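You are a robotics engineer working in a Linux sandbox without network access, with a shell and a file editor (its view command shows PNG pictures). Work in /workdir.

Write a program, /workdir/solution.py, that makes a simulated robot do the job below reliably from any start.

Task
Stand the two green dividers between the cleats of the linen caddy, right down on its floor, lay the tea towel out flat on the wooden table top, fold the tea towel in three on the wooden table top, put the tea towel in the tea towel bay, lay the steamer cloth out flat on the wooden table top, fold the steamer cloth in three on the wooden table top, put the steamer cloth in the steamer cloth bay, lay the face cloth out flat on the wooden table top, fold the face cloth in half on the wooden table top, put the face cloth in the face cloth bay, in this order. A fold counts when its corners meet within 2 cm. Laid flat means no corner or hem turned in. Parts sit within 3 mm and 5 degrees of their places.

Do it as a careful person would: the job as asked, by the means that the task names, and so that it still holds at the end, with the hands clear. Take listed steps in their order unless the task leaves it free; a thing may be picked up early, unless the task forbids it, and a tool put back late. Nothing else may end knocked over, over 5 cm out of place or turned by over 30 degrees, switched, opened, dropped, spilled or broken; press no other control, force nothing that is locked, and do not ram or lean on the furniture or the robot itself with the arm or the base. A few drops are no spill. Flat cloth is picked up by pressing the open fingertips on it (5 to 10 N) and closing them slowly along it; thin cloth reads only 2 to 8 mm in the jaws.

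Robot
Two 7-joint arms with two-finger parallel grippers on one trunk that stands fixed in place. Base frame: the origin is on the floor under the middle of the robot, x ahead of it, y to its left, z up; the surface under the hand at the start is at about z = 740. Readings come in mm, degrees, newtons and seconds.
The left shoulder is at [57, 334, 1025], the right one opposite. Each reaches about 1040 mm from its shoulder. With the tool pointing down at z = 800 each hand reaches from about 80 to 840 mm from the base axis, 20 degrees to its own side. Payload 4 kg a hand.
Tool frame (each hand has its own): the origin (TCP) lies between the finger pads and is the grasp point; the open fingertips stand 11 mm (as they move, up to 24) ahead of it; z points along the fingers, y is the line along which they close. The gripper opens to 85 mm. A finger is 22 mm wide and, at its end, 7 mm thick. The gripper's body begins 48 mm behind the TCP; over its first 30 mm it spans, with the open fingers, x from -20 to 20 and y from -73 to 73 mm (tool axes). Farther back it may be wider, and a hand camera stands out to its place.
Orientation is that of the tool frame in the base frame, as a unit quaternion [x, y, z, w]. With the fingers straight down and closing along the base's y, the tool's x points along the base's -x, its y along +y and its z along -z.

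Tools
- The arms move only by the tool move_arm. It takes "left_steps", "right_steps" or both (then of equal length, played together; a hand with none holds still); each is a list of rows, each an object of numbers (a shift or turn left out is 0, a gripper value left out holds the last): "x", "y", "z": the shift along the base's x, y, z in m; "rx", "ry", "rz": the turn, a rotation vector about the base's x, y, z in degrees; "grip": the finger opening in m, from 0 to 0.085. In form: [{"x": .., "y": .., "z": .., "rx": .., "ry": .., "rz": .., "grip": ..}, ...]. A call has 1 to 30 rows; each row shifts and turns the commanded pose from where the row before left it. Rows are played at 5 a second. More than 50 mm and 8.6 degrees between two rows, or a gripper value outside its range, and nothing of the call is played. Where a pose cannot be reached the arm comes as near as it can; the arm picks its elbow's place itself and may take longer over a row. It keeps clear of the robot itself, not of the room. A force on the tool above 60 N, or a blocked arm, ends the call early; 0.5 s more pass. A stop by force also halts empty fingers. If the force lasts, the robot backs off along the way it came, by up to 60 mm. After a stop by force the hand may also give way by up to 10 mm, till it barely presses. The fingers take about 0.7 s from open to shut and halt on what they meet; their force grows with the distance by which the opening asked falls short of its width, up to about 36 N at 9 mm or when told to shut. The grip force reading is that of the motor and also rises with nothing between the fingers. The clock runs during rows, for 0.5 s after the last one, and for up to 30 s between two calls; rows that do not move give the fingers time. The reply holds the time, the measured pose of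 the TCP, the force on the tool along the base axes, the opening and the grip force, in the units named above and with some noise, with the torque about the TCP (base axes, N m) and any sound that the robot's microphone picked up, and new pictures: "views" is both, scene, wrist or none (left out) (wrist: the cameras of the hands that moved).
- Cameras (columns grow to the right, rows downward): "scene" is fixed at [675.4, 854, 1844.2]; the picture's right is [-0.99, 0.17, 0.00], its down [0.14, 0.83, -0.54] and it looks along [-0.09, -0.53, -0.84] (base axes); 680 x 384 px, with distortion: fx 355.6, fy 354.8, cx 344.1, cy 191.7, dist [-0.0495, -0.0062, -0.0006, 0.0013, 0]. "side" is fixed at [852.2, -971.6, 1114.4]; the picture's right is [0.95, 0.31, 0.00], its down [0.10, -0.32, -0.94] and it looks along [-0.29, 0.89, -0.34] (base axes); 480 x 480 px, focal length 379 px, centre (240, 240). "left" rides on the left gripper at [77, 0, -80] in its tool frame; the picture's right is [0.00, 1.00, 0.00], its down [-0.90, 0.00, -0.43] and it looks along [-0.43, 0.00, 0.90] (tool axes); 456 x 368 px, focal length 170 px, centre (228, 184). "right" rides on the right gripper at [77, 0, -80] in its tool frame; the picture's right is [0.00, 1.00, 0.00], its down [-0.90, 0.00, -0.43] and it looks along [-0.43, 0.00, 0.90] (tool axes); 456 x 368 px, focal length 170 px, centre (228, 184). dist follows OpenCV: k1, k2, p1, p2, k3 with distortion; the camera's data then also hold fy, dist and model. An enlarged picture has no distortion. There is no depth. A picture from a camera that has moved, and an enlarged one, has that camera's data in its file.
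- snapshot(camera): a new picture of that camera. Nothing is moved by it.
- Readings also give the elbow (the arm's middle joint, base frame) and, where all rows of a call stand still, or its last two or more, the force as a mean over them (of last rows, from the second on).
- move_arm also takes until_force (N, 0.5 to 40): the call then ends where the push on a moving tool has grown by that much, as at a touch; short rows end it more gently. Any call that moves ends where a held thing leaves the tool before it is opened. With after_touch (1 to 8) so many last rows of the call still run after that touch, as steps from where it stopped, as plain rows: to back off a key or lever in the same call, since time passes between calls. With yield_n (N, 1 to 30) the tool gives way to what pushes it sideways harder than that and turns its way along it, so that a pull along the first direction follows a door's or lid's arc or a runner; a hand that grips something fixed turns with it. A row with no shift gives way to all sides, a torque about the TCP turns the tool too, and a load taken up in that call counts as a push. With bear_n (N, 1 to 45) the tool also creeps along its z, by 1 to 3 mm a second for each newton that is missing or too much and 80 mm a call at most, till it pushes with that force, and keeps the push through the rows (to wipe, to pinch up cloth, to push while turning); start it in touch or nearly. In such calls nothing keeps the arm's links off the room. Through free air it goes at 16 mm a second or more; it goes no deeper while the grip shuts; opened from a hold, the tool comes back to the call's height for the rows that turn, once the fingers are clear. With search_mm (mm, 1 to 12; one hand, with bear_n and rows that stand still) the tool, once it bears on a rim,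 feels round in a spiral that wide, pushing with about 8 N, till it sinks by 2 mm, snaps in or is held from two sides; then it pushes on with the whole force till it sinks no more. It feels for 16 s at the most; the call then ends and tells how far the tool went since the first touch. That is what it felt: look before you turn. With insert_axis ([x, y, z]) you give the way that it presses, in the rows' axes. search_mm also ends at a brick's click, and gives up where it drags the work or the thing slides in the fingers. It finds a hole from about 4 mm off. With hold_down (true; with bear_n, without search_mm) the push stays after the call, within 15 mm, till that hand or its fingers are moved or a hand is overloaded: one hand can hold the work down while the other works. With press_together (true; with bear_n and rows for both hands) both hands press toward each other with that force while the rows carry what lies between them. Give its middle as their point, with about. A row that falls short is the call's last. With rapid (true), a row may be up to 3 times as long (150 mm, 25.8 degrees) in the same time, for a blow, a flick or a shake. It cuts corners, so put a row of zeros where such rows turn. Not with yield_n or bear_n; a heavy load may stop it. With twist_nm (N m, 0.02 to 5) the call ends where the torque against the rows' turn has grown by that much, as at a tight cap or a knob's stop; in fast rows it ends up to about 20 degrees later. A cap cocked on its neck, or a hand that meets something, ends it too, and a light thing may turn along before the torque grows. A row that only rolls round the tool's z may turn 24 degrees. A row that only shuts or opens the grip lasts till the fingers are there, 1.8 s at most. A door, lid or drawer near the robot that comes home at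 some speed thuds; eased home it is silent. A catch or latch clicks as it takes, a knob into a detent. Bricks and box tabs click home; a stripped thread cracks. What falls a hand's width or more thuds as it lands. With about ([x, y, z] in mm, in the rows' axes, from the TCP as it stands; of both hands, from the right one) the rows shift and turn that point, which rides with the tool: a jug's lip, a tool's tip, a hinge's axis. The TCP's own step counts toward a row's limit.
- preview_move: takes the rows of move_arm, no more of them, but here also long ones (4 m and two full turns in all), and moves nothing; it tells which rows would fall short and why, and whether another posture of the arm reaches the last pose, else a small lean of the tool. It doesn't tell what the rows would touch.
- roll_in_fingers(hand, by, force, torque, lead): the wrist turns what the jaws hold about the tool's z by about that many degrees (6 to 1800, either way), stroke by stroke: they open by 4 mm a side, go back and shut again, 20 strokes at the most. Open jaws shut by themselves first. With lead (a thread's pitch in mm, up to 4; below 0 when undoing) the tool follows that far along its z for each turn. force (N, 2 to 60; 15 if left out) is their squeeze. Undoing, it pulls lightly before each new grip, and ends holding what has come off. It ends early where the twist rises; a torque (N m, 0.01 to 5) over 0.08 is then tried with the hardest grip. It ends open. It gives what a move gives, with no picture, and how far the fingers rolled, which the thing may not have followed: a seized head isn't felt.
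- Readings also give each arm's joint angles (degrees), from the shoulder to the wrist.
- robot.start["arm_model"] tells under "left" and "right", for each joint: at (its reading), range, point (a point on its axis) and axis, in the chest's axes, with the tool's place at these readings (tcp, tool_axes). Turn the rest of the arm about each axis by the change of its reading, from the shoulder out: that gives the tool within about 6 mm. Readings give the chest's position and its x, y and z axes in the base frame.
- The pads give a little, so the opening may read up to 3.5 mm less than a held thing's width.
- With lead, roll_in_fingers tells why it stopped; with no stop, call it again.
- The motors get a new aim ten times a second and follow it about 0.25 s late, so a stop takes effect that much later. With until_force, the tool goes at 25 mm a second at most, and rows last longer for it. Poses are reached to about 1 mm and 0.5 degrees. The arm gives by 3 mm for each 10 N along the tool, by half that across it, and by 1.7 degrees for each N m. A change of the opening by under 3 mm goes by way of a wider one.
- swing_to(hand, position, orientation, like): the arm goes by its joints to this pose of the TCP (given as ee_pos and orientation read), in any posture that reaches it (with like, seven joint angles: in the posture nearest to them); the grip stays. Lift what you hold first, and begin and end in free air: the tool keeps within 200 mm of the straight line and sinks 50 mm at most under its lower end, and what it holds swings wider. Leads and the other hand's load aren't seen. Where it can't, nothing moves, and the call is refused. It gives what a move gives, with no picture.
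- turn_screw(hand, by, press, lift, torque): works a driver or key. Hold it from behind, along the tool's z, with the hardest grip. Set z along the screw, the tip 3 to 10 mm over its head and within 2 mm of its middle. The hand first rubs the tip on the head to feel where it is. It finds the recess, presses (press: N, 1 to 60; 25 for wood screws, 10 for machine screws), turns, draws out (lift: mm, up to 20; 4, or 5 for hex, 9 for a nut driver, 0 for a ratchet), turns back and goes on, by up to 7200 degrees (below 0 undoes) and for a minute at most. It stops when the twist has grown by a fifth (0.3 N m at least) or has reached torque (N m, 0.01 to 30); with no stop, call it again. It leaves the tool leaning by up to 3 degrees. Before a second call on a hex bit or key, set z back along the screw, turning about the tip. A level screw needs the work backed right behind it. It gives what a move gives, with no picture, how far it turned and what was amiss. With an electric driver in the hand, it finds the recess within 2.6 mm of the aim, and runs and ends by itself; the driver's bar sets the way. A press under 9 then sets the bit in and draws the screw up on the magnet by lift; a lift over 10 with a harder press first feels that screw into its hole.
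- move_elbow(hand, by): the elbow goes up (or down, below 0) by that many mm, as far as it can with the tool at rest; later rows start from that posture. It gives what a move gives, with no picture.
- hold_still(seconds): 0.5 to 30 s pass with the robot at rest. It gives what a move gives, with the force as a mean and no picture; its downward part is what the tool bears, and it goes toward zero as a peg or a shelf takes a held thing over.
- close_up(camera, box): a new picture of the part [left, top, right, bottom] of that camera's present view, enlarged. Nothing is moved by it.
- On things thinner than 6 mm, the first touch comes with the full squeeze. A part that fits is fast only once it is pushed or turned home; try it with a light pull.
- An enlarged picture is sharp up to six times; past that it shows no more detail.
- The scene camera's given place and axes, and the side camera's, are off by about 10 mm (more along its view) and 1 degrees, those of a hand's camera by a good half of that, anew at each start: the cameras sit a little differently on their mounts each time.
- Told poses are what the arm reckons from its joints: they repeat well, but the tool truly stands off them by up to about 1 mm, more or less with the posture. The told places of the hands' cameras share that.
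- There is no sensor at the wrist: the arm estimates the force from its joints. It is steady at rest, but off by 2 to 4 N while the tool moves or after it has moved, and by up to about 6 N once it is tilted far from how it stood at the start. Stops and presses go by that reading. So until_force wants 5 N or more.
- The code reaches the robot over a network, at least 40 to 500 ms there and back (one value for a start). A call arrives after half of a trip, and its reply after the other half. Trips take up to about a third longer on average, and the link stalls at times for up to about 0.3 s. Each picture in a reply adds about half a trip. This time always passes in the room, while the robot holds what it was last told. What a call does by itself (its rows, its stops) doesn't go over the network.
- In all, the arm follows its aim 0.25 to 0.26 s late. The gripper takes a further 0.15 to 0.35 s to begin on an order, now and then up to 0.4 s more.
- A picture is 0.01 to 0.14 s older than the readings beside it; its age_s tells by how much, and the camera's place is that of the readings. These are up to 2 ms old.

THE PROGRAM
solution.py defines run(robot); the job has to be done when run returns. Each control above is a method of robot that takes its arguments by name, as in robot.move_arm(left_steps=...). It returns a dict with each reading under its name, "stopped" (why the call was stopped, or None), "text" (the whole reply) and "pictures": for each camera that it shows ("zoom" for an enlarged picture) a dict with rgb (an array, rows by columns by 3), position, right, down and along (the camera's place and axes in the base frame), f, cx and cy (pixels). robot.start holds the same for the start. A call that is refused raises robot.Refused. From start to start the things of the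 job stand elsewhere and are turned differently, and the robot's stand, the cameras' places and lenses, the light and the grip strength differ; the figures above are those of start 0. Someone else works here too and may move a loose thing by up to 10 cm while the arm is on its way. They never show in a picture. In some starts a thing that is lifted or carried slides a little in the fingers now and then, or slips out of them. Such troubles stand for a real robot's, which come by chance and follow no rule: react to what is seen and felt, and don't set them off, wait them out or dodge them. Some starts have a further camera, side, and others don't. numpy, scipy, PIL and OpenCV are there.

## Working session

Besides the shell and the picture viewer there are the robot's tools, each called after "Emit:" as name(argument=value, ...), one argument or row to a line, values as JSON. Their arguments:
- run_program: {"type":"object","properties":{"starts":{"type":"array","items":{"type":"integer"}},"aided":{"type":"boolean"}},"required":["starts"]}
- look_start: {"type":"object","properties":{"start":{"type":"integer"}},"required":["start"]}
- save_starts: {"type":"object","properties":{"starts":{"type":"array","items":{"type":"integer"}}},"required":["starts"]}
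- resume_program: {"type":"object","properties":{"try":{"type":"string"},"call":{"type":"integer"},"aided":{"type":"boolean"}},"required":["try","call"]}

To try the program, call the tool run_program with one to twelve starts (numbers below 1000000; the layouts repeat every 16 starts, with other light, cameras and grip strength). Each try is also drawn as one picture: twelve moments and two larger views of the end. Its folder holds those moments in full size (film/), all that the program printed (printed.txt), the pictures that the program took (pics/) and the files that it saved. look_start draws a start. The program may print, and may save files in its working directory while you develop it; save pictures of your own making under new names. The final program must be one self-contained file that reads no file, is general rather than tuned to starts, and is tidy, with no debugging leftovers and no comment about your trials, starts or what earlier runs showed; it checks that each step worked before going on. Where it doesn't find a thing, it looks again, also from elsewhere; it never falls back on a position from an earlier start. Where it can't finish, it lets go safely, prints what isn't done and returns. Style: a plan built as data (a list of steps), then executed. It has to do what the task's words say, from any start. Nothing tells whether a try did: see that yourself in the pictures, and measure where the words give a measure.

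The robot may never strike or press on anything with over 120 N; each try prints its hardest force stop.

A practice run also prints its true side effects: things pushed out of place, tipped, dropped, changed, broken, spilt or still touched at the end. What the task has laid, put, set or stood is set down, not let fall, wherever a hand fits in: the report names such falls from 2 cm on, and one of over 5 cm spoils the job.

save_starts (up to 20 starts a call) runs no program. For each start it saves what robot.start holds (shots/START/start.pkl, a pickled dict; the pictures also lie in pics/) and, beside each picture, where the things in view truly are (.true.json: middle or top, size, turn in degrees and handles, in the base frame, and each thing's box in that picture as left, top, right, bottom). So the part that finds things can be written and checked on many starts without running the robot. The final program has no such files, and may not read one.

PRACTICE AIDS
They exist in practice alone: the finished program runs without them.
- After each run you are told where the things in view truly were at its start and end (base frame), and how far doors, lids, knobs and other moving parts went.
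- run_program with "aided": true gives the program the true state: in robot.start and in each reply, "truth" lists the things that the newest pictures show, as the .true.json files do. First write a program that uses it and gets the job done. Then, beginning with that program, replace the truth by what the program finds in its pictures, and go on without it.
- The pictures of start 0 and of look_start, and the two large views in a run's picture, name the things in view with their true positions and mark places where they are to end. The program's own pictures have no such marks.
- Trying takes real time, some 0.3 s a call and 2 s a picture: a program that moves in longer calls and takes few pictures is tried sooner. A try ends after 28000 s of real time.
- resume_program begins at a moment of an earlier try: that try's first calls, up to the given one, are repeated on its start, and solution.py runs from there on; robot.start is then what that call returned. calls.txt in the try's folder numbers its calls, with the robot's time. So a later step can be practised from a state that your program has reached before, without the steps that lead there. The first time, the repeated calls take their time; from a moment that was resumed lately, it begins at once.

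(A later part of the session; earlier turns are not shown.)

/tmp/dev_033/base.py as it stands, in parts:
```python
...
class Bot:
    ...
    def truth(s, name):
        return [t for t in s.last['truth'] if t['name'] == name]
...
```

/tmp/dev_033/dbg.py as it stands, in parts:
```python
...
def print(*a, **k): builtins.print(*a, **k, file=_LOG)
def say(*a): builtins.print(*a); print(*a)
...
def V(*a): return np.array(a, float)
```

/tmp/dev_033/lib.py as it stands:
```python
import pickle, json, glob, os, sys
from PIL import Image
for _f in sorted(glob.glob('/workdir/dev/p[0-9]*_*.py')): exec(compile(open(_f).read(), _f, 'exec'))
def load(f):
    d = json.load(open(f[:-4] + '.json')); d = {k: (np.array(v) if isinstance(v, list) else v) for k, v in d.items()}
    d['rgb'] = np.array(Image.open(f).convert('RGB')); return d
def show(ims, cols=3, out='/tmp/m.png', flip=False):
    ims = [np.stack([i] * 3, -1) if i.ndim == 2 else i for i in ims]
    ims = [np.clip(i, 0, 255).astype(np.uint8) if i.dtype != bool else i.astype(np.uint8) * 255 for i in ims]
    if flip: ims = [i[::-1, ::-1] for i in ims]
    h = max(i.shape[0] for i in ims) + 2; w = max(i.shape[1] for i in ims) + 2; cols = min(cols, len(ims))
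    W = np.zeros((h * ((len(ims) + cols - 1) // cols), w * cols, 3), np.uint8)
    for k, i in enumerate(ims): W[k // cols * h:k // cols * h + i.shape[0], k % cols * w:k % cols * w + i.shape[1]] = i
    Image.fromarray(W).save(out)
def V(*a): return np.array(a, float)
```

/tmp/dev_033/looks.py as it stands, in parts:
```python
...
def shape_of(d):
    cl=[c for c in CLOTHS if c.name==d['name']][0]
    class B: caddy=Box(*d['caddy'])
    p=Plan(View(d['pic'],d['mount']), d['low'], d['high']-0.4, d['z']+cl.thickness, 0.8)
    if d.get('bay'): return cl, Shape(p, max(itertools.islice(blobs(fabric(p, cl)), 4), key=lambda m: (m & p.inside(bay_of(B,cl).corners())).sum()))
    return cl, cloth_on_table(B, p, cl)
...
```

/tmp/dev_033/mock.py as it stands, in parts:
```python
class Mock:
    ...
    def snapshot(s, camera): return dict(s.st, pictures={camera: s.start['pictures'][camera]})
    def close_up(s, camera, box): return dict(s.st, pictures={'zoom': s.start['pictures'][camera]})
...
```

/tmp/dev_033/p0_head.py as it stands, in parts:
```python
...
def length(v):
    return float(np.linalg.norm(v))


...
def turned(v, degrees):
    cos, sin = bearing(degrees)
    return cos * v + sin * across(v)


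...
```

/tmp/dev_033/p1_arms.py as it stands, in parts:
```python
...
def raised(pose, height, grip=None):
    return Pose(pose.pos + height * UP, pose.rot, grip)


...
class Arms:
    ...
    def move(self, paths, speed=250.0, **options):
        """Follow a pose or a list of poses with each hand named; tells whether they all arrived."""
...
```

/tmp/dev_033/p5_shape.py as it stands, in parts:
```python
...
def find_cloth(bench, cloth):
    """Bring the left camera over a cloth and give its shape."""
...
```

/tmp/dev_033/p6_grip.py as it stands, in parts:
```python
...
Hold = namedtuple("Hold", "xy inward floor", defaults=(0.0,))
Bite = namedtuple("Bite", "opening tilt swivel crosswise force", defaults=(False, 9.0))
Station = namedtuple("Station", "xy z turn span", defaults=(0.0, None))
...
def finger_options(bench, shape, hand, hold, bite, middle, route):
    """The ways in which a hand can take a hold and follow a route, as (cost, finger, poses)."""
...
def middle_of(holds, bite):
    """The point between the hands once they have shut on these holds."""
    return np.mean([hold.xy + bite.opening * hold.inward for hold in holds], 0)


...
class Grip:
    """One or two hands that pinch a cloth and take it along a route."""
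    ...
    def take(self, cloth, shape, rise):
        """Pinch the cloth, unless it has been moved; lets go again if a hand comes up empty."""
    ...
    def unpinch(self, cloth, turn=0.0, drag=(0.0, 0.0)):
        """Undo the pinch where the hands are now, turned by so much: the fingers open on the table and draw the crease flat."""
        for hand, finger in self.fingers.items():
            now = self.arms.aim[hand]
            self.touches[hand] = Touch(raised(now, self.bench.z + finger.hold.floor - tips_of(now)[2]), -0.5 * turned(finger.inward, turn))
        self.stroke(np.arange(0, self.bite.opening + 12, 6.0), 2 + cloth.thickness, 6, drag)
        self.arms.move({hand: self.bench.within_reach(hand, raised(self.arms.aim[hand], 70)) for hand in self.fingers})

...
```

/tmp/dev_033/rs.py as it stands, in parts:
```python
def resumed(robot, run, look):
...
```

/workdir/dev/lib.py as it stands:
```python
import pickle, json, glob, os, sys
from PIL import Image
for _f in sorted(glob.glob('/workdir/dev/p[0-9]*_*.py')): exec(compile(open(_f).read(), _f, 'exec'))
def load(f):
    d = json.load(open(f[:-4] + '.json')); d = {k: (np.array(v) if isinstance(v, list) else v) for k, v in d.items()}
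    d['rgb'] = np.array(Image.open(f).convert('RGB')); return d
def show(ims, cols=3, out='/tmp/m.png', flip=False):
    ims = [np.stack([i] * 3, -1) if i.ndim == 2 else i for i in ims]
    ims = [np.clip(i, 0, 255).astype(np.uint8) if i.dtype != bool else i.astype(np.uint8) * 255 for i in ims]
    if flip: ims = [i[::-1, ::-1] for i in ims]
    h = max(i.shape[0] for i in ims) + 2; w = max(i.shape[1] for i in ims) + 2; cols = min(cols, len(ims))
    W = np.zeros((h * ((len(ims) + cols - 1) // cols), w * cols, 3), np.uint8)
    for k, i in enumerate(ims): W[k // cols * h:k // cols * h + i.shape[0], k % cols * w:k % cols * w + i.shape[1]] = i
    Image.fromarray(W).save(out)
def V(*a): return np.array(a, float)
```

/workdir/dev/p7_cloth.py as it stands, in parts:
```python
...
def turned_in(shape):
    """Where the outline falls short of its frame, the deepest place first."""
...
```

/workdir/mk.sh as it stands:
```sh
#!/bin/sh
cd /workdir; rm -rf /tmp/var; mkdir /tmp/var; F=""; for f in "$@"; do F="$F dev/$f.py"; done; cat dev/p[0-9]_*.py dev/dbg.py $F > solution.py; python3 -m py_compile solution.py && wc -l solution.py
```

View /tmp/m.png

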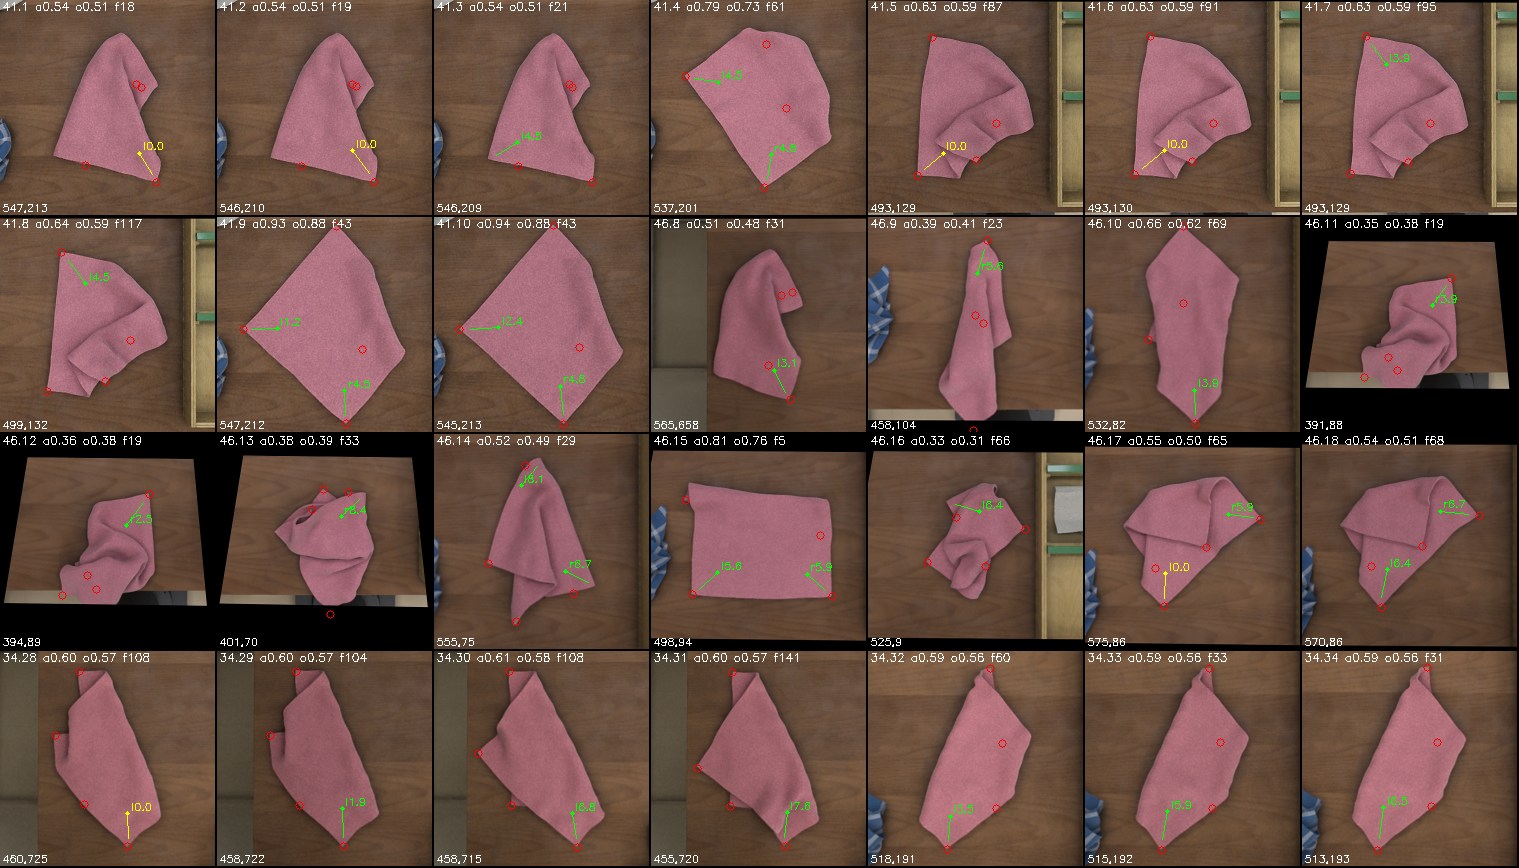

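```bash
cd /workdir; python3 - <<'E'
import pickle
for r,i in (('033_start41',1),('033_start41',9),('033_start34',28)):
    D=pickle.load(open('runs/%s/looks.pkl'%r,'rb')); n=D[i]['n']; print(r,i,n,[l.strip() for l in open('runs/%s/calls.txt'%r) if l.startswith('%d '%n)], D[i]['truth']['own_corners'])
E
grep -A9 "^LOOK 1 " runs/033_start41/log.txt | sed 's/ j\[[^]]*\]//g; s/real=[0-9]* //' | cut -c1-130
cat > dev/x13.py <<'E'
def pinch_test(b, cloth, corner, variants):
    for depth, opening, swivel, force, tilt in variants:
        shape = find_cloth(b, cloth)
        tip = min(shape.tips, key=lambda t: length(t.xy - corner)); inward = turned(tip.inward, swivel)
        hold = Hold(tip.xy + tip.inward * depth, inward); bite = Bite(opening, tilt, 0, force=force)
        opts = finger_options(b, shape, 'left', hold, bite, middle_of([hold], bite), [Station(middle_of([hold], bite), 50)])
        grip = Grip(b, [min(opts, key=lambda o: o[0])[1]], [Station(middle_of([hold], bite), 50)], 0)
        b.doubted = shape.centre
        try:
            grip.take(cloth, shape, 20); o = b.arms.opening('left')
            z = b.robot.close_up(camera='left', box=[138, 140, 318, 285])
            b.arms.move({'left': raised(b.arms.aim['left'], 50)}); b.robot.snapshot(camera='scene')
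            say((depth, opening, swivel, force, tilt), 'held', o, b.arms.opening('left'), np.array(b.robot.truth[cloth.name][0]['own_corners'])[:, 2].max() - 740)
            b.arms.move({'left': raised(b.arms.aim['left'], -50)}); grip.unpinch(cloth)
        except Trouble as e: say((depth, opening, swivel, force, tilt), e)
E
cat > dev/x12.py <<'E'
@guarded
def run(robot):
    b, cloth = resumed(robot, '033/41', 1)
    c = min(pickle.load(open('/workdir/runs/033_start41/looks.pkl', 'rb'))[1]['truth']['own_corners'], key=lambda c: c[0] + c[1])[:2]
    pinch_test(b, cloth, np.array(c), [(15, 44., 0, 9., 0), (15, 44., 0, 14., 0), (15, 60., 0, 9., 0), (15, 44., 40, 9., 0), (-6, 48., 0, 9., 4)])
E
./mk.sh r2 rs x13 x12
```

```text
033_start41 1 117 ['117 224.8 s close_up'] [[590.0, 163.0, 743.0], [446.0, 253.0, 743.0], [417.0, 127.0, 743.0], [584.0, 155.0, 743.0]]
033_start41 9 240 ['240 448.6 s close_up'] [[505.0, 147.0, 743.0], [722.0, 192.0, 747.0], [540.0, 357.0, 743.0], [373.0, 175.0, 746.0]]
033_start34 28 423 ['423 763.9 s close_up'] [[306.0, 690.0, 749.0], [380.0, 767.0, 743.0], [615.0, 776.0, 743.0], [502.0, 818.0, 745.0]]
LOOK 1 lay_flat face cloth area 0.54 sides [264.  45. 239. 205.] fault 18 [[590, 163, 743], [446, 253, 743], [417, 127, 743], [584
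  #118 t=228.7 move_arm 10  L [449.0, 145.9, 821.6] F[-0.5, 0.0, 1.4] o44.4/0 | R [538.9, -180.2, 970.1] F[-0.3, 0.9, 1.3] o0.0/29
STROKE take [('left', [430.0, 135.0], -60, 0)] turn 150 end [640. 193.] cost 27
  #120 t=230.7 move_arm 3  L [448.9, 145.6, 772.1] F[0.0, 0.7, 1.1] o44.4/0
  #121 t=232.6 move_arm 5 {'bear_n': 9.0} L [449.7, 146.0, 766.6] F[0.2, 0.9, 8.5] o44.7/1
  #122 t=235.7 move_arm 11 {'bear_n': 9.0} L [467.4, 156.4, 769.2] F[-1.2, -0.8, 9.3] o0.0/29
OPEN hang_by_tip [0.0] 
  #123 t=237.2 move_arm 1  L [467.8, 157.3, 777.7] F[0.6, 0.3, 0.5] o0.0/29
     STOP stopped in row 1 (left hand): the held thing left the tool; the commanded pose is now the measured one
STROKE unpinch [('left', [430.0, 135.0], -60, 0)] turn 150 end [640. 193.] cost 27
1701 solution.py
```

Emit:
resume_program(
  try="033_start41",
  call=115,
  aided=true,
)

```text
start 41: the program ran to its end; ended at 341 s after 73 calls; force stops 0; side effects: none; picture: runs/037_start41/film.png
truly, at the start (base frame, mm): caddy divider middle [559.0, 160.0, 761.0], turned -16.0 degrees; caddy divider middle [578.0, 41.0, 761.0], turned 4.0 degrees; tea towel middle [430.0, 497.0, 758.0], its own corners [[405.0, 617.0, 760.0], [377.0, 571.0, 742.0], [530.0, 399.0, 745.0], [433.0, 499.0, 793.0]], 25% lying open; wooden table top top [651.0, 250.0, 740.0], turned -90.0 degrees; tea towel bay top [434.0, -160.0, 746.0], turned -90.0 degrees; steamer cloth middle [719.0, 465.0, 755.0], its own corners [[681.0, 523.0, 742.0], [717.0, 411.0, 741.0], [740.0, 363.0, 741.0], [762.0, 576.0, 741.0]], 32% lying open; steamer cloth bay top [588.0, -160.0, 746.0], turned -90.0 degrees; face cloth middle [773.0, 246.0, 759.0], its own corners [[694.0, 297.0, 743.0], [725.0, 207.0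, 743.0], [896.0, 167.0, 743.0], [783.0, 345.0, 744.0]], 38% lying open; face cloth bay top [738.0, -160.0, 746.0], turned -90.0 degrees; linen caddy middle [584.0, -160.0, 762.0], turned -90.0 degrees
truly, at the end (base frame, mm): caddy divider middle [517.0, -160.0, 767.0], turned 90.0 degrees; caddy divider middle [647.0, -159.0, 767.0], turned 90.0 degrees; tea towel middle [430.0, 497.0, 758.0], its own corners [[405.0, 617.0, 760.0], [377.0, 571.0, 742.0], [530.0, 399.0, 745.0], [433.0, 499.0, 793.0]], 25% lying open; wooden table top top [651.0, 250.0, 740.0], turned -90.0 degrees; tea towel bay top [428.0, -160.0, 746.0], turned -90.0 degrees; steamer cloth middle [719.0, 465.0, 755.0], its own corners [[681.0, 523.0, 742.0], [717.0, 411.0, 741.0], [740.0, 363.0, 741.0], [762.0, 576.0, 741.0]], 32% lying open; steamer cloth bay top [582.0, -160.0, 746.0], turned -90.0 degrees; face cloth middle [542.0, 202.0, 750.0], its own corners [[589.0, 160.0, 743.0], [440.0, 254.0, 743.0], [417.0, 125.0, 748.0], [586.0, 154.0, 743.0]], 52% lying open; face cloth bay top [732.0, -160.0, 746.0], turned -90.0 degrees; linen caddy middle [578.0, -160.0, 762.0], turned -90.0 degrees; orange t-shirt middle [455.0, -544.0, 777.0], its own corners (two of the hem, then the upper outer ends) [[385.0, -546.0, 747.0], [446.0, -547.0, 746.0], [485.0, -641.0, 746.0], [398.0, -466.0, 751.0]], the middle of its top edge [540.0, -543.0, 748.0], 19% lying open; washing basket middle [553.0, -555.0, 777.0], turned -90.0 degrees; orange t-shirt middle [657.0, -563.0, 778.0], its own corners (two of the hem, then the upper outer ends) [[641.0, -606.0, 746.0], [644.0, -540.0, 746.0], [640.0, -473.0, 746.0], [696.0, -621.0, 746.0]], the middle of its top edge [661.0, -526.0, 793.0], 18% lying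 open
(15, 44.0, 0, 9.0, 0) the fingers missed the face cloth
(15, 44.0, 0, 14.0, 0) the fingers missed the face cloth
(15, 60.0, 0, 9.0, 0) held 3.9 3.9 44.0
(15, 44.0, 40, 9.0, 0) held 3.9 3.9 44.0
(-6, 48.0, 0, 9.0, 4) held 3.9 3.9 73.0
```

```bash
cd /workdir; S=190 H=240 python3 dev/looks.py 8 033/33:20-34 033/46:26-34 033/43:25-36 033/42:26-37
```

```text
(no output)
```

View /tmp/m.png

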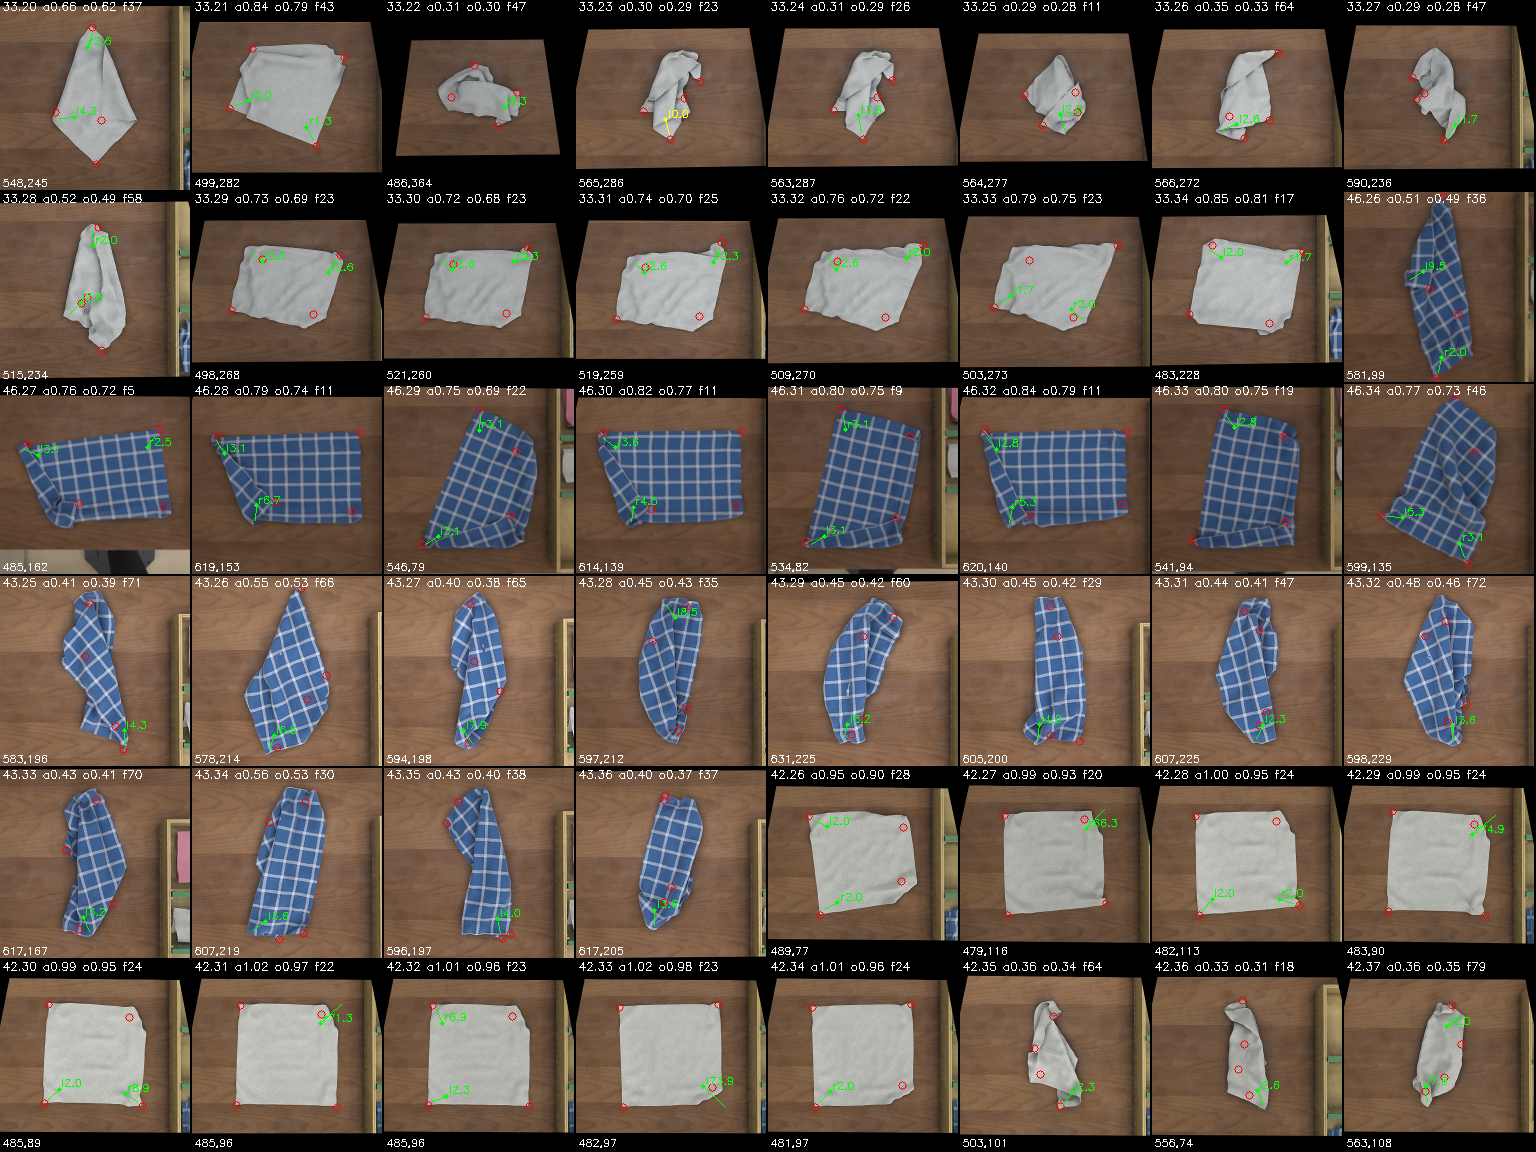

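```bash
cd /workdir; cat > dev/mends.py <<'E'
exec(open('/workdir/dev/looks.py').read().split("if __name__")[0])
rows=[]
for run in sys.argv[1:]:
  for f in sorted(glob.glob('/workdir/runs/%s_start*/looks.pkl'%run)):
    D=pickle.load(open(f,'rb')); k=f.split('start')[1].split('/')[0]
    for i,d in enumerate(D[:-1]):
        if d.get('op') in('pinch_out','stroke_out','roll_out') and d['acts'] and d['truth']:
            cl,s0=shape_of(d); _,s1=shape_of(D[i+1]); f0=turned_in(s0)[0]; f1=min(turned_in(s1),key=lambda q:length(q.xy-f0.xy))
            c=[min(e['truth']['own_corners'],key=lambda c:length(V(*c[:2])-f0.xy)) for e in (d,D[i+1])]
            rows.append('%s %s %s/%s.%-2d %s %2d->%2d corner in %3d z%+d -> %3d z%+d'%(d['op'][:3],cl.name[:3],run,k,i,'C' if f0.corner else 'h',f0.depth,f1.depth,(V(*c[0][:2])-f0.xy)@f0.inward,c[0][2]-740,(V(*c[1][:2])-f0.xy)@f0.inward,c[1][2]-740))
print('\n'.join(sorted(rows)))
E
python3 dev/mends.py 033
```

```text
pin fac 033/44.2  C 13->13 corner in  26 z+3 ->  22 z+3
pin fac 033/44.4  C 10->14 corner in  22 z+3 ->  19 z+3
pin fac 033/44.6  C  9->13 corner in  23 z+3 ->  18 z+3
pin ste 033/34.15 C  8-> 6 corner in   9 z+11 ->   5 z+6
pin ste 033/34.21 C  9-> 8 corner in  10 z+7 ->   5 z+1
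pin ste 033/34.5  C 11-> 6 corner in  30 z+1 ->  25 z+1
pin ste 033/35.24 C 13->15 corner in  23 z+1 ->  13 z+1
pin ste 033/36.29 C 10->12 corner in   9 z+1 ->  12 z+1
pin ste 033/36.37 C  8-> 5 corner in   7 z+1 ->   1 z+1
pin ste 033/43.6  C  8-> 7 corner in   8 z+2 ->   3 z+1
pin tea 033/33.12 C 10-> 1 corner in  22 z+1 ->   0 z+6
pin tea 033/33.9  C  9->14 corner in  13 z+1 ->  19 z+1
pin tea 033/36.17 C 13-> 3 corner in  17 z+4 ->   5 z+9
pin tea 033/38.14 C 16-> 9 corner in  13 z+2 ->   6 z+11
pin tea 033/38.15 C  9-> 1 corner in   5 z+11 ->  -3 z+4
pin tea 033/38.17 C 15-> 2 corner in  17 z+1 ->   3 z+9
pin tea 033/42.17 C 11-> 5 corner in  10 z+1 ->   1 z+3
pin tea 033/44.19 C  8-> 6 corner in   7 z+2 ->   2 z+7
str fac 033/35.3  h 23-> 3 corner in -11 z+3 -> -13 z+3
str fac 033/35.4  C 20-> 1 corner in  34 z+3 ->  -5 z+3
str fac 033/44.3  C 13->10 corner in  27 z+3 ->  20 z+3
str fac 033/44.7  C 13-> 9 corner in  24 z+3 ->  19 z+3
str fac 033/44.8  C  9-> 6 corner in  20 z+3 ->  13 z+3
str ste 033/34.22 C  8-> 5 corner in   8 z+1 ->   6 z+2
str ste 033/34.4  C 23->11 corner in  44 z+1 ->  -1 z+1
str ste 033/35.25 C 15-> 6 corner in  19 z+1 ->   7 z+1
str ste 033/36.28 h 12->-1 corner in  -3 z+4 ->   2 z+4
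str ste 033/36.30 C 12->12 corner in  11 z+1 ->  11 z+1
str ste 033/38.32 C 29->21 corner in  56 z+1 ->  38 z+1
str ste 033/38.33 C 21->23 corner in  52 z+1 ->  51 z+1
str ste 033/38.35 C 24->23 corner in  55 z+1 ->  50 z+1
str ste 033/38.37 C 24->19 corner in  52 z+1 ->  49 z+1
str ste 033/38.38 C 19->18 corner in  47 z+1 ->  33 z+2
str ste 033/42.27 C 20->24 corner in  45 z+2 ->  46 z+2
str ste 033/42.29 C 24->24 corner in  49 z+2 ->  50 z+1
str ste 033/42.31 C 22->23 corner in  47 z+2 ->  51 z+2
str ste 033/42.33 C 23->24 corner in  49 z+3 ->  54 z+1
str tea 033/33.10 C 14-> 3 corner in  22 z+1 ->   4 z+2
str tea 033/42.16 C 19->11 corner in  22 z+1 ->   9 z+1
str tea 033/44.16 h  8->10 corner in  34 z+1 ->  25 z+1
str tea 033/44.18 h 19-> 7 corner in  49 z+1 ->  44 z+1
str tea 033/44.20 h  8-> 2 corner in  39 z+1 ->  11 z+1
```

```bash
cd /workdir; ls; ls dev; wc -l dev/p[0-9]_*.py; cat mk.sh
```

```text
__pycache__
dev
dump.py
mk.sh
pics
runs
shots
solution.py
start0
base.py
both.sh
corners.py
dbg.py
dv.py
e1.py
e2.py
e3.py
e4.py
e5.py
e6.py
e7.py
e8.py
ed.py
folds.py
foldstat.py
lib.py
lk.sh
looks.py
mends.py
mock.py
mont.py
old_p5_cloth.py
p0_head.py
p1_arms.py
p2_view.py
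p3_bench.py
p4_dividers.py
p5_shape.py
p6_grip.py
p7_cloth.py
p8_plan.py
r1.py
r2.py
rs.py
seq.py
stows.py
v1.py
v2.py
x10.py
x11.py
x12.py
x13.py
x5.py
x7.py
x8.py
x9.py
   58 dev/p0_head.py
  189 dev/p1_arms.py
  179 dev/p2_view.py
  205 dev/p3_bench.py
  211 dev/p4_dividers.py
  144 dev/p5_shape.py
  190 dev/p6_grip.py
  337 dev/p7_cloth.py
   38 dev/p8_plan.py
 1551 total
#!/bin/sh
cd /workdir; rm -rf /tmp/var; mkdir /tmp/var; F=""; for f in "$@"; do F="$F dev/$f.py"; done; cat dev/p[0-9]_*.py dev/dbg.py $F > solution.py; python3 -m py_compile solution.py && wc -l solution.py
```

```bash
cd /workdir; cat dev/p7_cloth.py
```

```text
# ---------------------------------------------------------------- laying out, folding and stowing

Lay = namedtuple("Lay", "centre held corners by_hem")
Fault = namedtuple("Fault", "depth xy inward corner")
AHEAD = np.array([1.0, 0.0])
STRAIGHT = 8.0
CORNER_DEPTH, CORNER_BITE = 15.0, Bite(38.0, 0.0, 24)
INSET, SWEEP = 53.0, 3.0
STOW = dict(inset=25, out=8, opening=44.0, tilt=4.0, force=7.0, flap=28)
ARC = ((0.08, 0.2), (0.25, 0.38), (0.5, 0.45), (0.75, 0.38), (0.92, 0.2), (1, 0))


def descent(end, way, hang, turn, span=None, floor=0.0, drag=30.0):
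    """Stations that let a cloth hanging this long down while drawing it out along a way, the fingers stopping at end."""
    return [Station(end - way * (hang + drag) * back, floor + z, turn, span)
            for back, z in ((1, hang + 14), (0.9, hang - 10), (0.65, 0.66 * hang), (0.15, 0.13 * hang + 4), (0, 8))]


def ascent(middle, top):
    """Stations that lift a cloth from where it was pinched and bring it to the top station."""
    return [Station(middle, min(90, 0.5 * top.z)),
            Station(middle + 0.15 * (top.xy - middle), 0.8 * top.z, top.turn / 3),
            Station(middle + 0.6 * (top.xy - middle), top.z, top.turn * 2 / 3), top._replace(span=None)]


def hang_routes(middle, body, lays):
    """Routes that lift a cloth whose body lies this way from the fingers and lay it by one of the (cost, end, way, hang) lays."""
    routes = []
    for cost, end, way, hang in lays:
        shortest = wrap(heading(-way) - heading(body))
        for turn in (shortest, shortest - math.copysign(360, shortest)):
            if abs(turn) < 215:
                down = descent(end, way, hang, turn, drag=45.0)[:-1] + [Station(end, 24, turn), Station(end - SWEEP * way, 8, turn)]
                routes.append((cost + 0.1 * abs(turn), ascent(middle, down[0]) + down))
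    return routes


def misses_at(bench, tip):
    return sum(length(xy - tip.xy) < 60 for xy in bench.misses)


def cornerness(bench, cloth, shape):
    """For each tip of the outline, how likely it is a corner that the fingers can get, and what the last lay made of it."""
    lay = bench.last_lay.get(cloth)
    likely = np.array([0.65 * math.exp(-((tip.angle - 88) / 17) ** 2) for tip in shape.tips])
    places, roles = np.array([tip.xy for tip in shape.tips]), [None] * len(likely)
    if lay and length(shape.centre - lay.centre) < 130:
        distances = np.linalg.norm(places[:, None] - lay.held, axis=-1)
        if distances.min(0).max() < 50:
            trailing = distances.sum(1).argmax()
            likely[trailing] = 0.7 + likely[trailing] / 2
            for k, corner in zip(distances.argmin(0), lay.corners):
                likely[k] = max(likely[k], 0.9 * corner)
            roles = ["held" if distance < 50 else "trailed" if not lay.by_hem and length(xy - places[trailing]) < 45 else None
                     for xy, distance in zip(places, distances.min(1))]
    return likely * [0.6 ** max(misses_at(bench, tip) - 1, 0) for tip in shape.tips], roles


def corner_holds(bench, cloth, tips):
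    """The holds and the bite that raise a ridge across these tips; deeper ones where the fingers have come up empty."""
    misses = min(max(misses_at(bench, tip) for tip in tips), 3)
    bite = CORNER_BITE._replace(opening=CORNER_BITE.opening + 2 * (cloth.thickness - 2) + 6 * misses)
    return [Hold(tip.xy + tip.inward * (CORNER_DEPTH + 3 * misses), tip.inward) for tip in tips], bite


def hem_candidates(shape, cloth, likely, roles):
    """Pairs of tips that may be the ends of one hem, as (score, first, second), the best first."""
    pairs = []
    for (i, a), (j, b) in itertools.permutations(enumerate(shape.tips), 2):
        chord, run = length(b.xy - a.xy), (b.index - a.index) % len(shape.outline)
        if 125 < chord < cloth.length + 10 and run < 1.7 * chord and max(likely[i], likely[j]) > 0.55:
            bulge = np.abs((shape.stretch_of(a.index, a.index + run) - a.xy) @ across(unit(b.xy - a.xy))).max()
            straight = math.exp(-(bulge / (0.12 * chord)) ** 2)
            whole = max(weight * math.exp(-((chord - side + 6) / 16) ** 2) for side, weight in ((cloth.width, 1), (cloth.length, 0.5)))
            reach = min(chord / cloth.width, 1) - 0.5 * (chord > cloth.width + 10)
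            futile = bool(roles[i]) == bool(roles[j]) if "trailed" in roles else roles[i] == roles[j] == "held"
            pairs.append((likely[i] + likely[j] + 0.5 * straight + 0.5 * whole * (0.4 + 0.6 * straight) + 0.7 * reach - 0.8 * futile, i, j))
    return sorted(pairs, reverse=True)


def lay_down(bench, cloth, grip, stations, hang, corners, by_hem):
    """Draw the hanging cloth out along the stations, undo the pinch, and note where the held tips are."""
    grip.carry(stations, 200)
    end, way = stations[-1], unit(stations[-1].xy - stations[0].xy)
    held = np.array([tips_of(bench.arms.aim[hand])[:2] - INSET * turned(f.inward, end.turn) + (SWEEP + 8) * way for hand, f in grip.fingers.items()])
    grip.unpinch(cloth, end.turn, (SWEEP + 8) * way)
    bench.last_lay[cloth] = Lay(end.xy - way * (hang / 2 - 20), held, corners, by_hem)
    bench.places[cloth] = bench.last_lay[cloth].centre


def hang_by_tip(bench, cloth, shape, lays, turn_over=False):
    """Lift the cloth by its likeliest corner and draw it out on the table; its lowest point, a corner, trails."""
    likely, roles = cornerness(bench, cloth, shape)
    best = (-math.inf, None, 0.0)
    for k in np.argsort(-likely):
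        score = 150 * likely[k] + 0.2 * length(shape.tips[k].xy - shape.centre) - 90 * (roles[k] == "held")
        if score > best[0]:
            (hold,), bite = corner_holds(bench, cloth, [shape.tips[k]])
            routes = [(cost + abs(skew) / 2, route) for skew in (0, 40, -40)
                      for cost, route in hang_routes(middle_of([hold], bite), turned(hold.inward, skew + 180 * turn_over), lays)]
            grip = choose_grip(bench, shape, [hold], bite, routes)
            if grip and score - grip.cost > best[0]:
                best = (score - grip.cost, grip, likely[k])
    _, grip, corner = best
    if grip is None:
        raise Trouble("no tip of the %s is in reach" % cloth.name)
    grip.take(cloth, shape, 45)
    grip.carry(grip.route[:4], 250)
    lay_down(bench, cloth, grip, grip.route[4:], diagonal(cloth), [corner > 0.7 and not turn_over], False)


def diagonal(cloth):
    """How far the cloth hangs below fingers that hold one corner."""
    return math.hypot(cloth.length, cloth.width) - INSET


def hang_by_hem(bench, cloth, shape):
    """Lift the cloth by two tips of one hem, draw that taut and lay the cloth out; False if no such hem is in reach."""
    likely, roles = cornerness(bench, cloth, shape)
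    area, hang = work_area(bench), cloth.length - 0.7 * INSET
    lays = [(0, area.point((INSET + 12 - area.size[0] / 2, 0)), -AHEAD, hang), (10, area.point((hang + 10 - area.size[0] / 2, 0)), AHEAD, hang)]
    best = (-math.inf, None, ())
    for score, i, j in hem_candidates(shape, cloth, likely, roles)[:6]:
        if score > max(best[0], 1.9):
            holds, bite = corner_holds(bench, cloth, [shape.tips[i], shape.tips[j]])
            routes = hang_routes(middle_of(holds, bite), across(unit(holds[1].xy - holds[0].xy)), lays)
            grip = choose_grip(bench, shape, holds, bite, routes)
            if grip and score - grip.cost / 300 > best[0]:
                best = (score - grip.cost / 300, grip, (i, j))
    _, grip, pair = best
    if grip is None:
        return False
    grip.take(cloth, shape, 35)
    grip.carry(grip.route[:4], 250)
    most = cloth.length - 1.4 * INSET + 25
    span = grip.stretch(grip.route[3], most)
    aside = np.array([0.0, max(span + 1.6 * INSET - area.size[1], 0) / 2])
    down = [station._replace(xy=station.xy + aside, span=span) for station in grip.route[4:]]
    whole = min(abs(span + 1.4 * INSET - side) for side in (cloth.width, cloth.length)) < 22
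    lay_down(bench, cloth, grip, down if grip.paths(down) else grip.route[4:], hang, [whole or likely[k] > 0.7 for k in pair], span < most - 10)
    return True


def turned_in(shape):
    """Where the outline falls short of its frame, the deepest place first."""
    faults = []
    for k, corner in enumerate(shape.frame):
        way, back = (unit(shape.frame[(k + step) % 4] - corner) for step in (1, -1))
        inward = unit(way + back)
        faults.append(Fault(((shape.outline - corner) @ inward).min(), corner, inward, True))
        side = corner + np.outer(np.arange(35, shape.sides[k] - 35, 5), way)
        if len(side):
            depths = -shape.depth(side)
            faults.append(Fault(depths.max(), side[depths.argmax()], across(way), False))
    return sorted(faults, key=lambda fault: -fault.depth)


def is_spread(shape, cloth, leeway):
    return np.abs(shape.size_errors(cloth.length, cloth.width)).max() < leeway and shape.area > (1 - leeway / 200) * cloth.length * cloth.width


def is_flat(shape, cloth):
    return is_spread(shape, cloth, 12) and turned_in(shape)[0].depth < STRAIGHT


def stroke_out(bench, cloth, shape, fault):
    """Pin the cloth with one finger and stroke what is turned up outward with the other."""
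    grip = choose_grip(bench, shape, [Hold(fault.xy - 6 * fault.inward, fault.inward)], Bite(min(2 * fault.depth + 26, 84.0), -1.5, 20))
    if grip:
        grip.hover(0.0)
        grip.stroke(np.linspace(0, grip.bite.opening, round(grip.bite.opening / 6)), 1 + cloth.thickness, 6)
        bench.arms.go({hand: bench.within_reach(hand, raised(bench.arms.aim[hand], 60)) for hand in grip.fingers})
    return bool(grip)


def pinch_out(bench, cloth, shape, fault):
    """Pinch a ridge into a curled corner, which straightens it, and draw that flat again."""
    hold, bite = Hold(fault.xy + 9 * fault.inward, fault.inward), Bite(38.0, 0.0, 12, crosswise=True, force=7.0)
    grip = fault.corner and fault.depth < 18 and choose_grip(bench, shape, [hold], bite)
    if grip:
        grip.take(cloth, shape, 15)
        grip.unpinch(cloth)
    return bool(grip)


def mend(bench, cloth, shape, tried):
    """Work on the worst fault of a cloth that is spread out, in a way not yet tried there in vain; False if there is none."""
    fault = turned_in(shape)[0]
    if is_spread(shape, cloth, 20) and STRAIGHT <= fault.depth < 32 and len(tried) < 6:
        for remedy in (pinch_out, stroke_out):
            if not any(used is remedy and length(fault.xy - old.xy) < 45 and fault.depth > old.depth - 3 for used, old in tried):
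                tried.append((remedy, fault))
                if remedy(bench, cloth, shape, fault):
                    return True
    return False


def lane(bench, cloth):
    """The lay that draws a cloth out along the work area by one tip."""
    area = work_area(bench)
    return 0, area.point((diagonal(cloth) + 15 - area.size[0] / 2, 0)), AHEAD, diagonal(cloth)


def take_out(bench, cloth):
    """Lift a cloth that lies badly in its bay back onto the table."""
    shape, bay = cloth_in_bay(bench, cloth), bay_of(bench, cloth)
    if shape is None:
        return
    spots = bay.point([(aside * (cloth.bay_width / 2 - 35), along) for aside in (-1, 0, 1) for along in range(-90, 91, 10)])
    spot, way = spots[np.argmax(shape.depth(spots))], across(bearing(bay.angle))
    hold = Hold(spot - 22 * way, way, CADDY_FLOOR)
    down = descent(*lane(bench, cloth)[1:], 0.0)
    grip = choose_grip(bench, shape, [hold], Bite(44.0, 0.0, 0), [(0, [Station(spot, down[0].z)] + down)])
    if grip is None:
        raise Trouble("the %s is out of reach in the caddy" % cloth.name)
    bench.doubted = shape.centre
    grip.take(cloth, shape, 20)
    grip.carry(grip.route, 200)
    grip.let_go()


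def make_room(bench, cloth):
    """Have this cloth on the table, and move the others out of the work area, each to the freest lane."""
    area = work_area(bench)
    for _ in range(5):
        plan = overview(bench, bench.caddy.point((40, 560)), 500)
        shapes = {c: shape for c in CLOTHS[CLOTHS.index(cloth):] if (shape := cloth_on_table(bench, plan, c))}
        bench.places.update({c: shape.centre for c, shape in shapes.items()})
        in_the_way = [c for c in shapes if c is not cloth and area.holds(plan.places(shapes[c].mask), 20).sum() * plan.cell ** 2 > 800]
        if not in_the_way:
            return None if cloth in shapes else take_out(bench, cloth)
        other, lays = in_the_way[0], []
        taken = sum(shape.mask for c, shape in shapes.items() if c is not other)
        for y in np.arange(bench.high[1] - 110, area.centre[1] + 270, -30):
            end = np.array([bench.low[0] + 70 + diagonal(other), y])
            track = end - np.array([(0, 0), (0.7, 0.36), (1, 0), (0.7, -0.36)]) * diagonal(other)
            lays.append(((taken * plan.inside(track)).sum() * plan.cell ** 2 / 100, end, AHEAD, diagonal(other)))
        hang_by_tip(bench, other, find_cloth(bench, other), sorted(lays, key=lambda lay: lay[0])[:2])
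    raise Trouble("there is no room on the table")


def lay_flat(bench, cloth):
    """Hang and draw out the cloth, by one tip or by a hem, and mend it, till it lies flat where it can be folded."""
    make_room(bench, cloth)
    tried, areas = [], []
    for _ in range(24):
        shape = find_cloth(bench, cloth)
        if is_flat(shape, cloth) and folding_grip(bench, cloth, shape):
            return
        if not mend(bench, cloth, shape, tried):
            tried, areas = [], areas + [shape.area]
            stalled = len(areas) > 3 and max(areas[-3:]) < 1.03 * max(areas[:-3])
            if stalled or not hang_by_hem(bench, cloth, shape):
                hang_by_tip(bench, cloth, shape, [lane(bench, cloth)], turn_over=stalled and is_spread(shape, cloth, 20))
                areas = []
    raise Trouble("the %s would not lie flat" % cloth.name)


def folding_grip(bench, cloth, shape):
    """The easiest grip that folds a flat cloth so that it can then be stowed, with the way it draws; None if there is none."""
    bite, grips = Bite(36.0 + 2 * cloth.thickness, 0.0, 0), []
    for k in range(4):
        a, b, c, d = np.roll(shape.frame, -k, 0)
        way, run = unit(c + d - a - b), length(c + d - a - b) / 2
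        if run > cloth.length - 30:
            inset, ridge = 14 * unit(b - a), bite.opening / 2
            holds = [Hold(start + (end - start) / cloth.layers + side * inset - ridge * way, way) for start, end, side in ((a, d, 1), (b, c, -1))]
            middle = middle_of(holds, bite)
            if cloth.layers == 3:
                travel = (c + d) / 2 - ridge * way - middle
                route = [Station(middle + share * travel, 8 + rise * length(travel)) for share, rise in ARC]
            else:
                route = [Station(middle - ridge * way, run / 4)] + descent(middle + way * (run / 2 - 2 * ridge), way, run / 2 - ridge, 0.0, floor=cloth.thickness)
            grip = choose_grip(bench, shape, holds, bite, [(20 * (1 + way[0]), route)])
            later = grip and stowing_grip(bench, cloth, shape, c, d)
            if later:
                grips.append((grip.cost + later.cost, k, grip, way))
    return min(grips)[2:] if grips else None


def fold(bench, cloth):
    """Pinch a crease across the cloth and draw it over: from a third to the far hem, or from the middle till both halves trail."""
    shape = find_cloth(bench, cloth)
    choice = is_flat(shape, cloth) and folding_grip(bench, cloth, shape)
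    if not choice:
        raise Undone("the %s no longer lies flat within reach" % cloth.name)
    grip, way = choice
    grip.take(cloth, shape, 8)
    grip.carry(grip.route, 120)
    grip.let_go(0.43 * grip.bite.opening * way)
    bench.creases[cloth], bench.places[cloth] = way, grip.route[-1].xy - way * cloth.length / cloth.layers / 2
    if not is_folded(find_cloth(bench, cloth), cloth):
        raise Undone("the corners of the %s do not meet" % cloth.name)


def is_folded(shape, cloth):
    width = cloth.length / cloth.layers
    errors = shape.size_errors(cloth.width, width)
    return -25 < errors.min() and errors.max() < 20 and shape.area < (cloth.width + 12) * (width + 18)


def stowing_grip(bench, cloth, shape, a, b, width):
    """The grip that takes a folded cloth by its edge from a to b and draws it over a wall into its bay, so that all layers trail."""
    along, bay = unit(b - a), bay_of(bench, cloth)
    holds = [Hold(corner + side * STOW['inset'] * along - STOW['out'] * across(along), across(along)) for corner, side in ((a, 1), (b, -1))]
    bite = Bite(STOW['opening'], STOW['tilt'], 0, force=STOW['force'])
    middle, hang, routes = middle_of(holds, bite), width - STOW['flap'], []
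    top = CADDY_FLOOR + DIVIDER_HEIGHT
    for side in (-1, 1):
        way = side * bearing(bay.angle)
        turn, wall = wrap(heading(-way) - heading(across(along))), bay.centre - way * cloth.bay_width / 2
        up = [Station(middle + across(along) * hang * share, z, turn * turning)
              for share, z, turning in ((0.15, 0.6 * hang, 0), (0.45, top + hang + 30, 0), (0.45, top + hang + 30, 0.5))]
        down = [Station(wall + way * run, z, turn) for run, z in ((-26, top + hang + 30), (-26, top + hang - 20), (0.45 * hang, top + 0.5 * hang),
                                                                  (0.9 * hang, CADDY_FLOOR + 0.35 * hang), ((cloth.bay_width - width) / 2 + hang, CADDY_FLOOR + 9))]
        routes.append((0.3 * abs(turn), up + down))
    return choose_grip(bench, shape, holds, bite, routes)


def stow(bench, cloth):
    """Pinch all layers at the creased edge, carry the cloth hanging and lay it into its bay."""
    bench.search_caddy(SEATED_DIVIDERS)
    shape = find_cloth(bench, cloth)
    crease = np.argmax((shape.frame + np.roll(shape.frame, -1, 0)) @ bench.creases[cloth])
    grips = (stowing_grip(bench, cloth, shape, *np.roll(shape.frame, -k, 0)[:2]) for k in (crease, crease + 2))
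    grip = is_folded(shape, cloth) and next(filter(None, grips), None)
    if not grip:
        raise Undone("the %s no longer lies folded within reach" % cloth.name)
    grip.take(cloth, shape, 22)
    grip.carry(grip.route[:4], 150)
    grip.carry(grip.route[4:], 80)
    grip.let_go(3 * unit(grip.route[-1].xy - grip.route[-2].xy))
    shape = cloth_in_bay(bench, cloth)
    if not (shape and is_folded(shape, cloth) and bay_of(bench, cloth).holds(shape.outline, 6).all()):
        raise Undone("the %s does not lie folded in its bay" % cloth.name)
```

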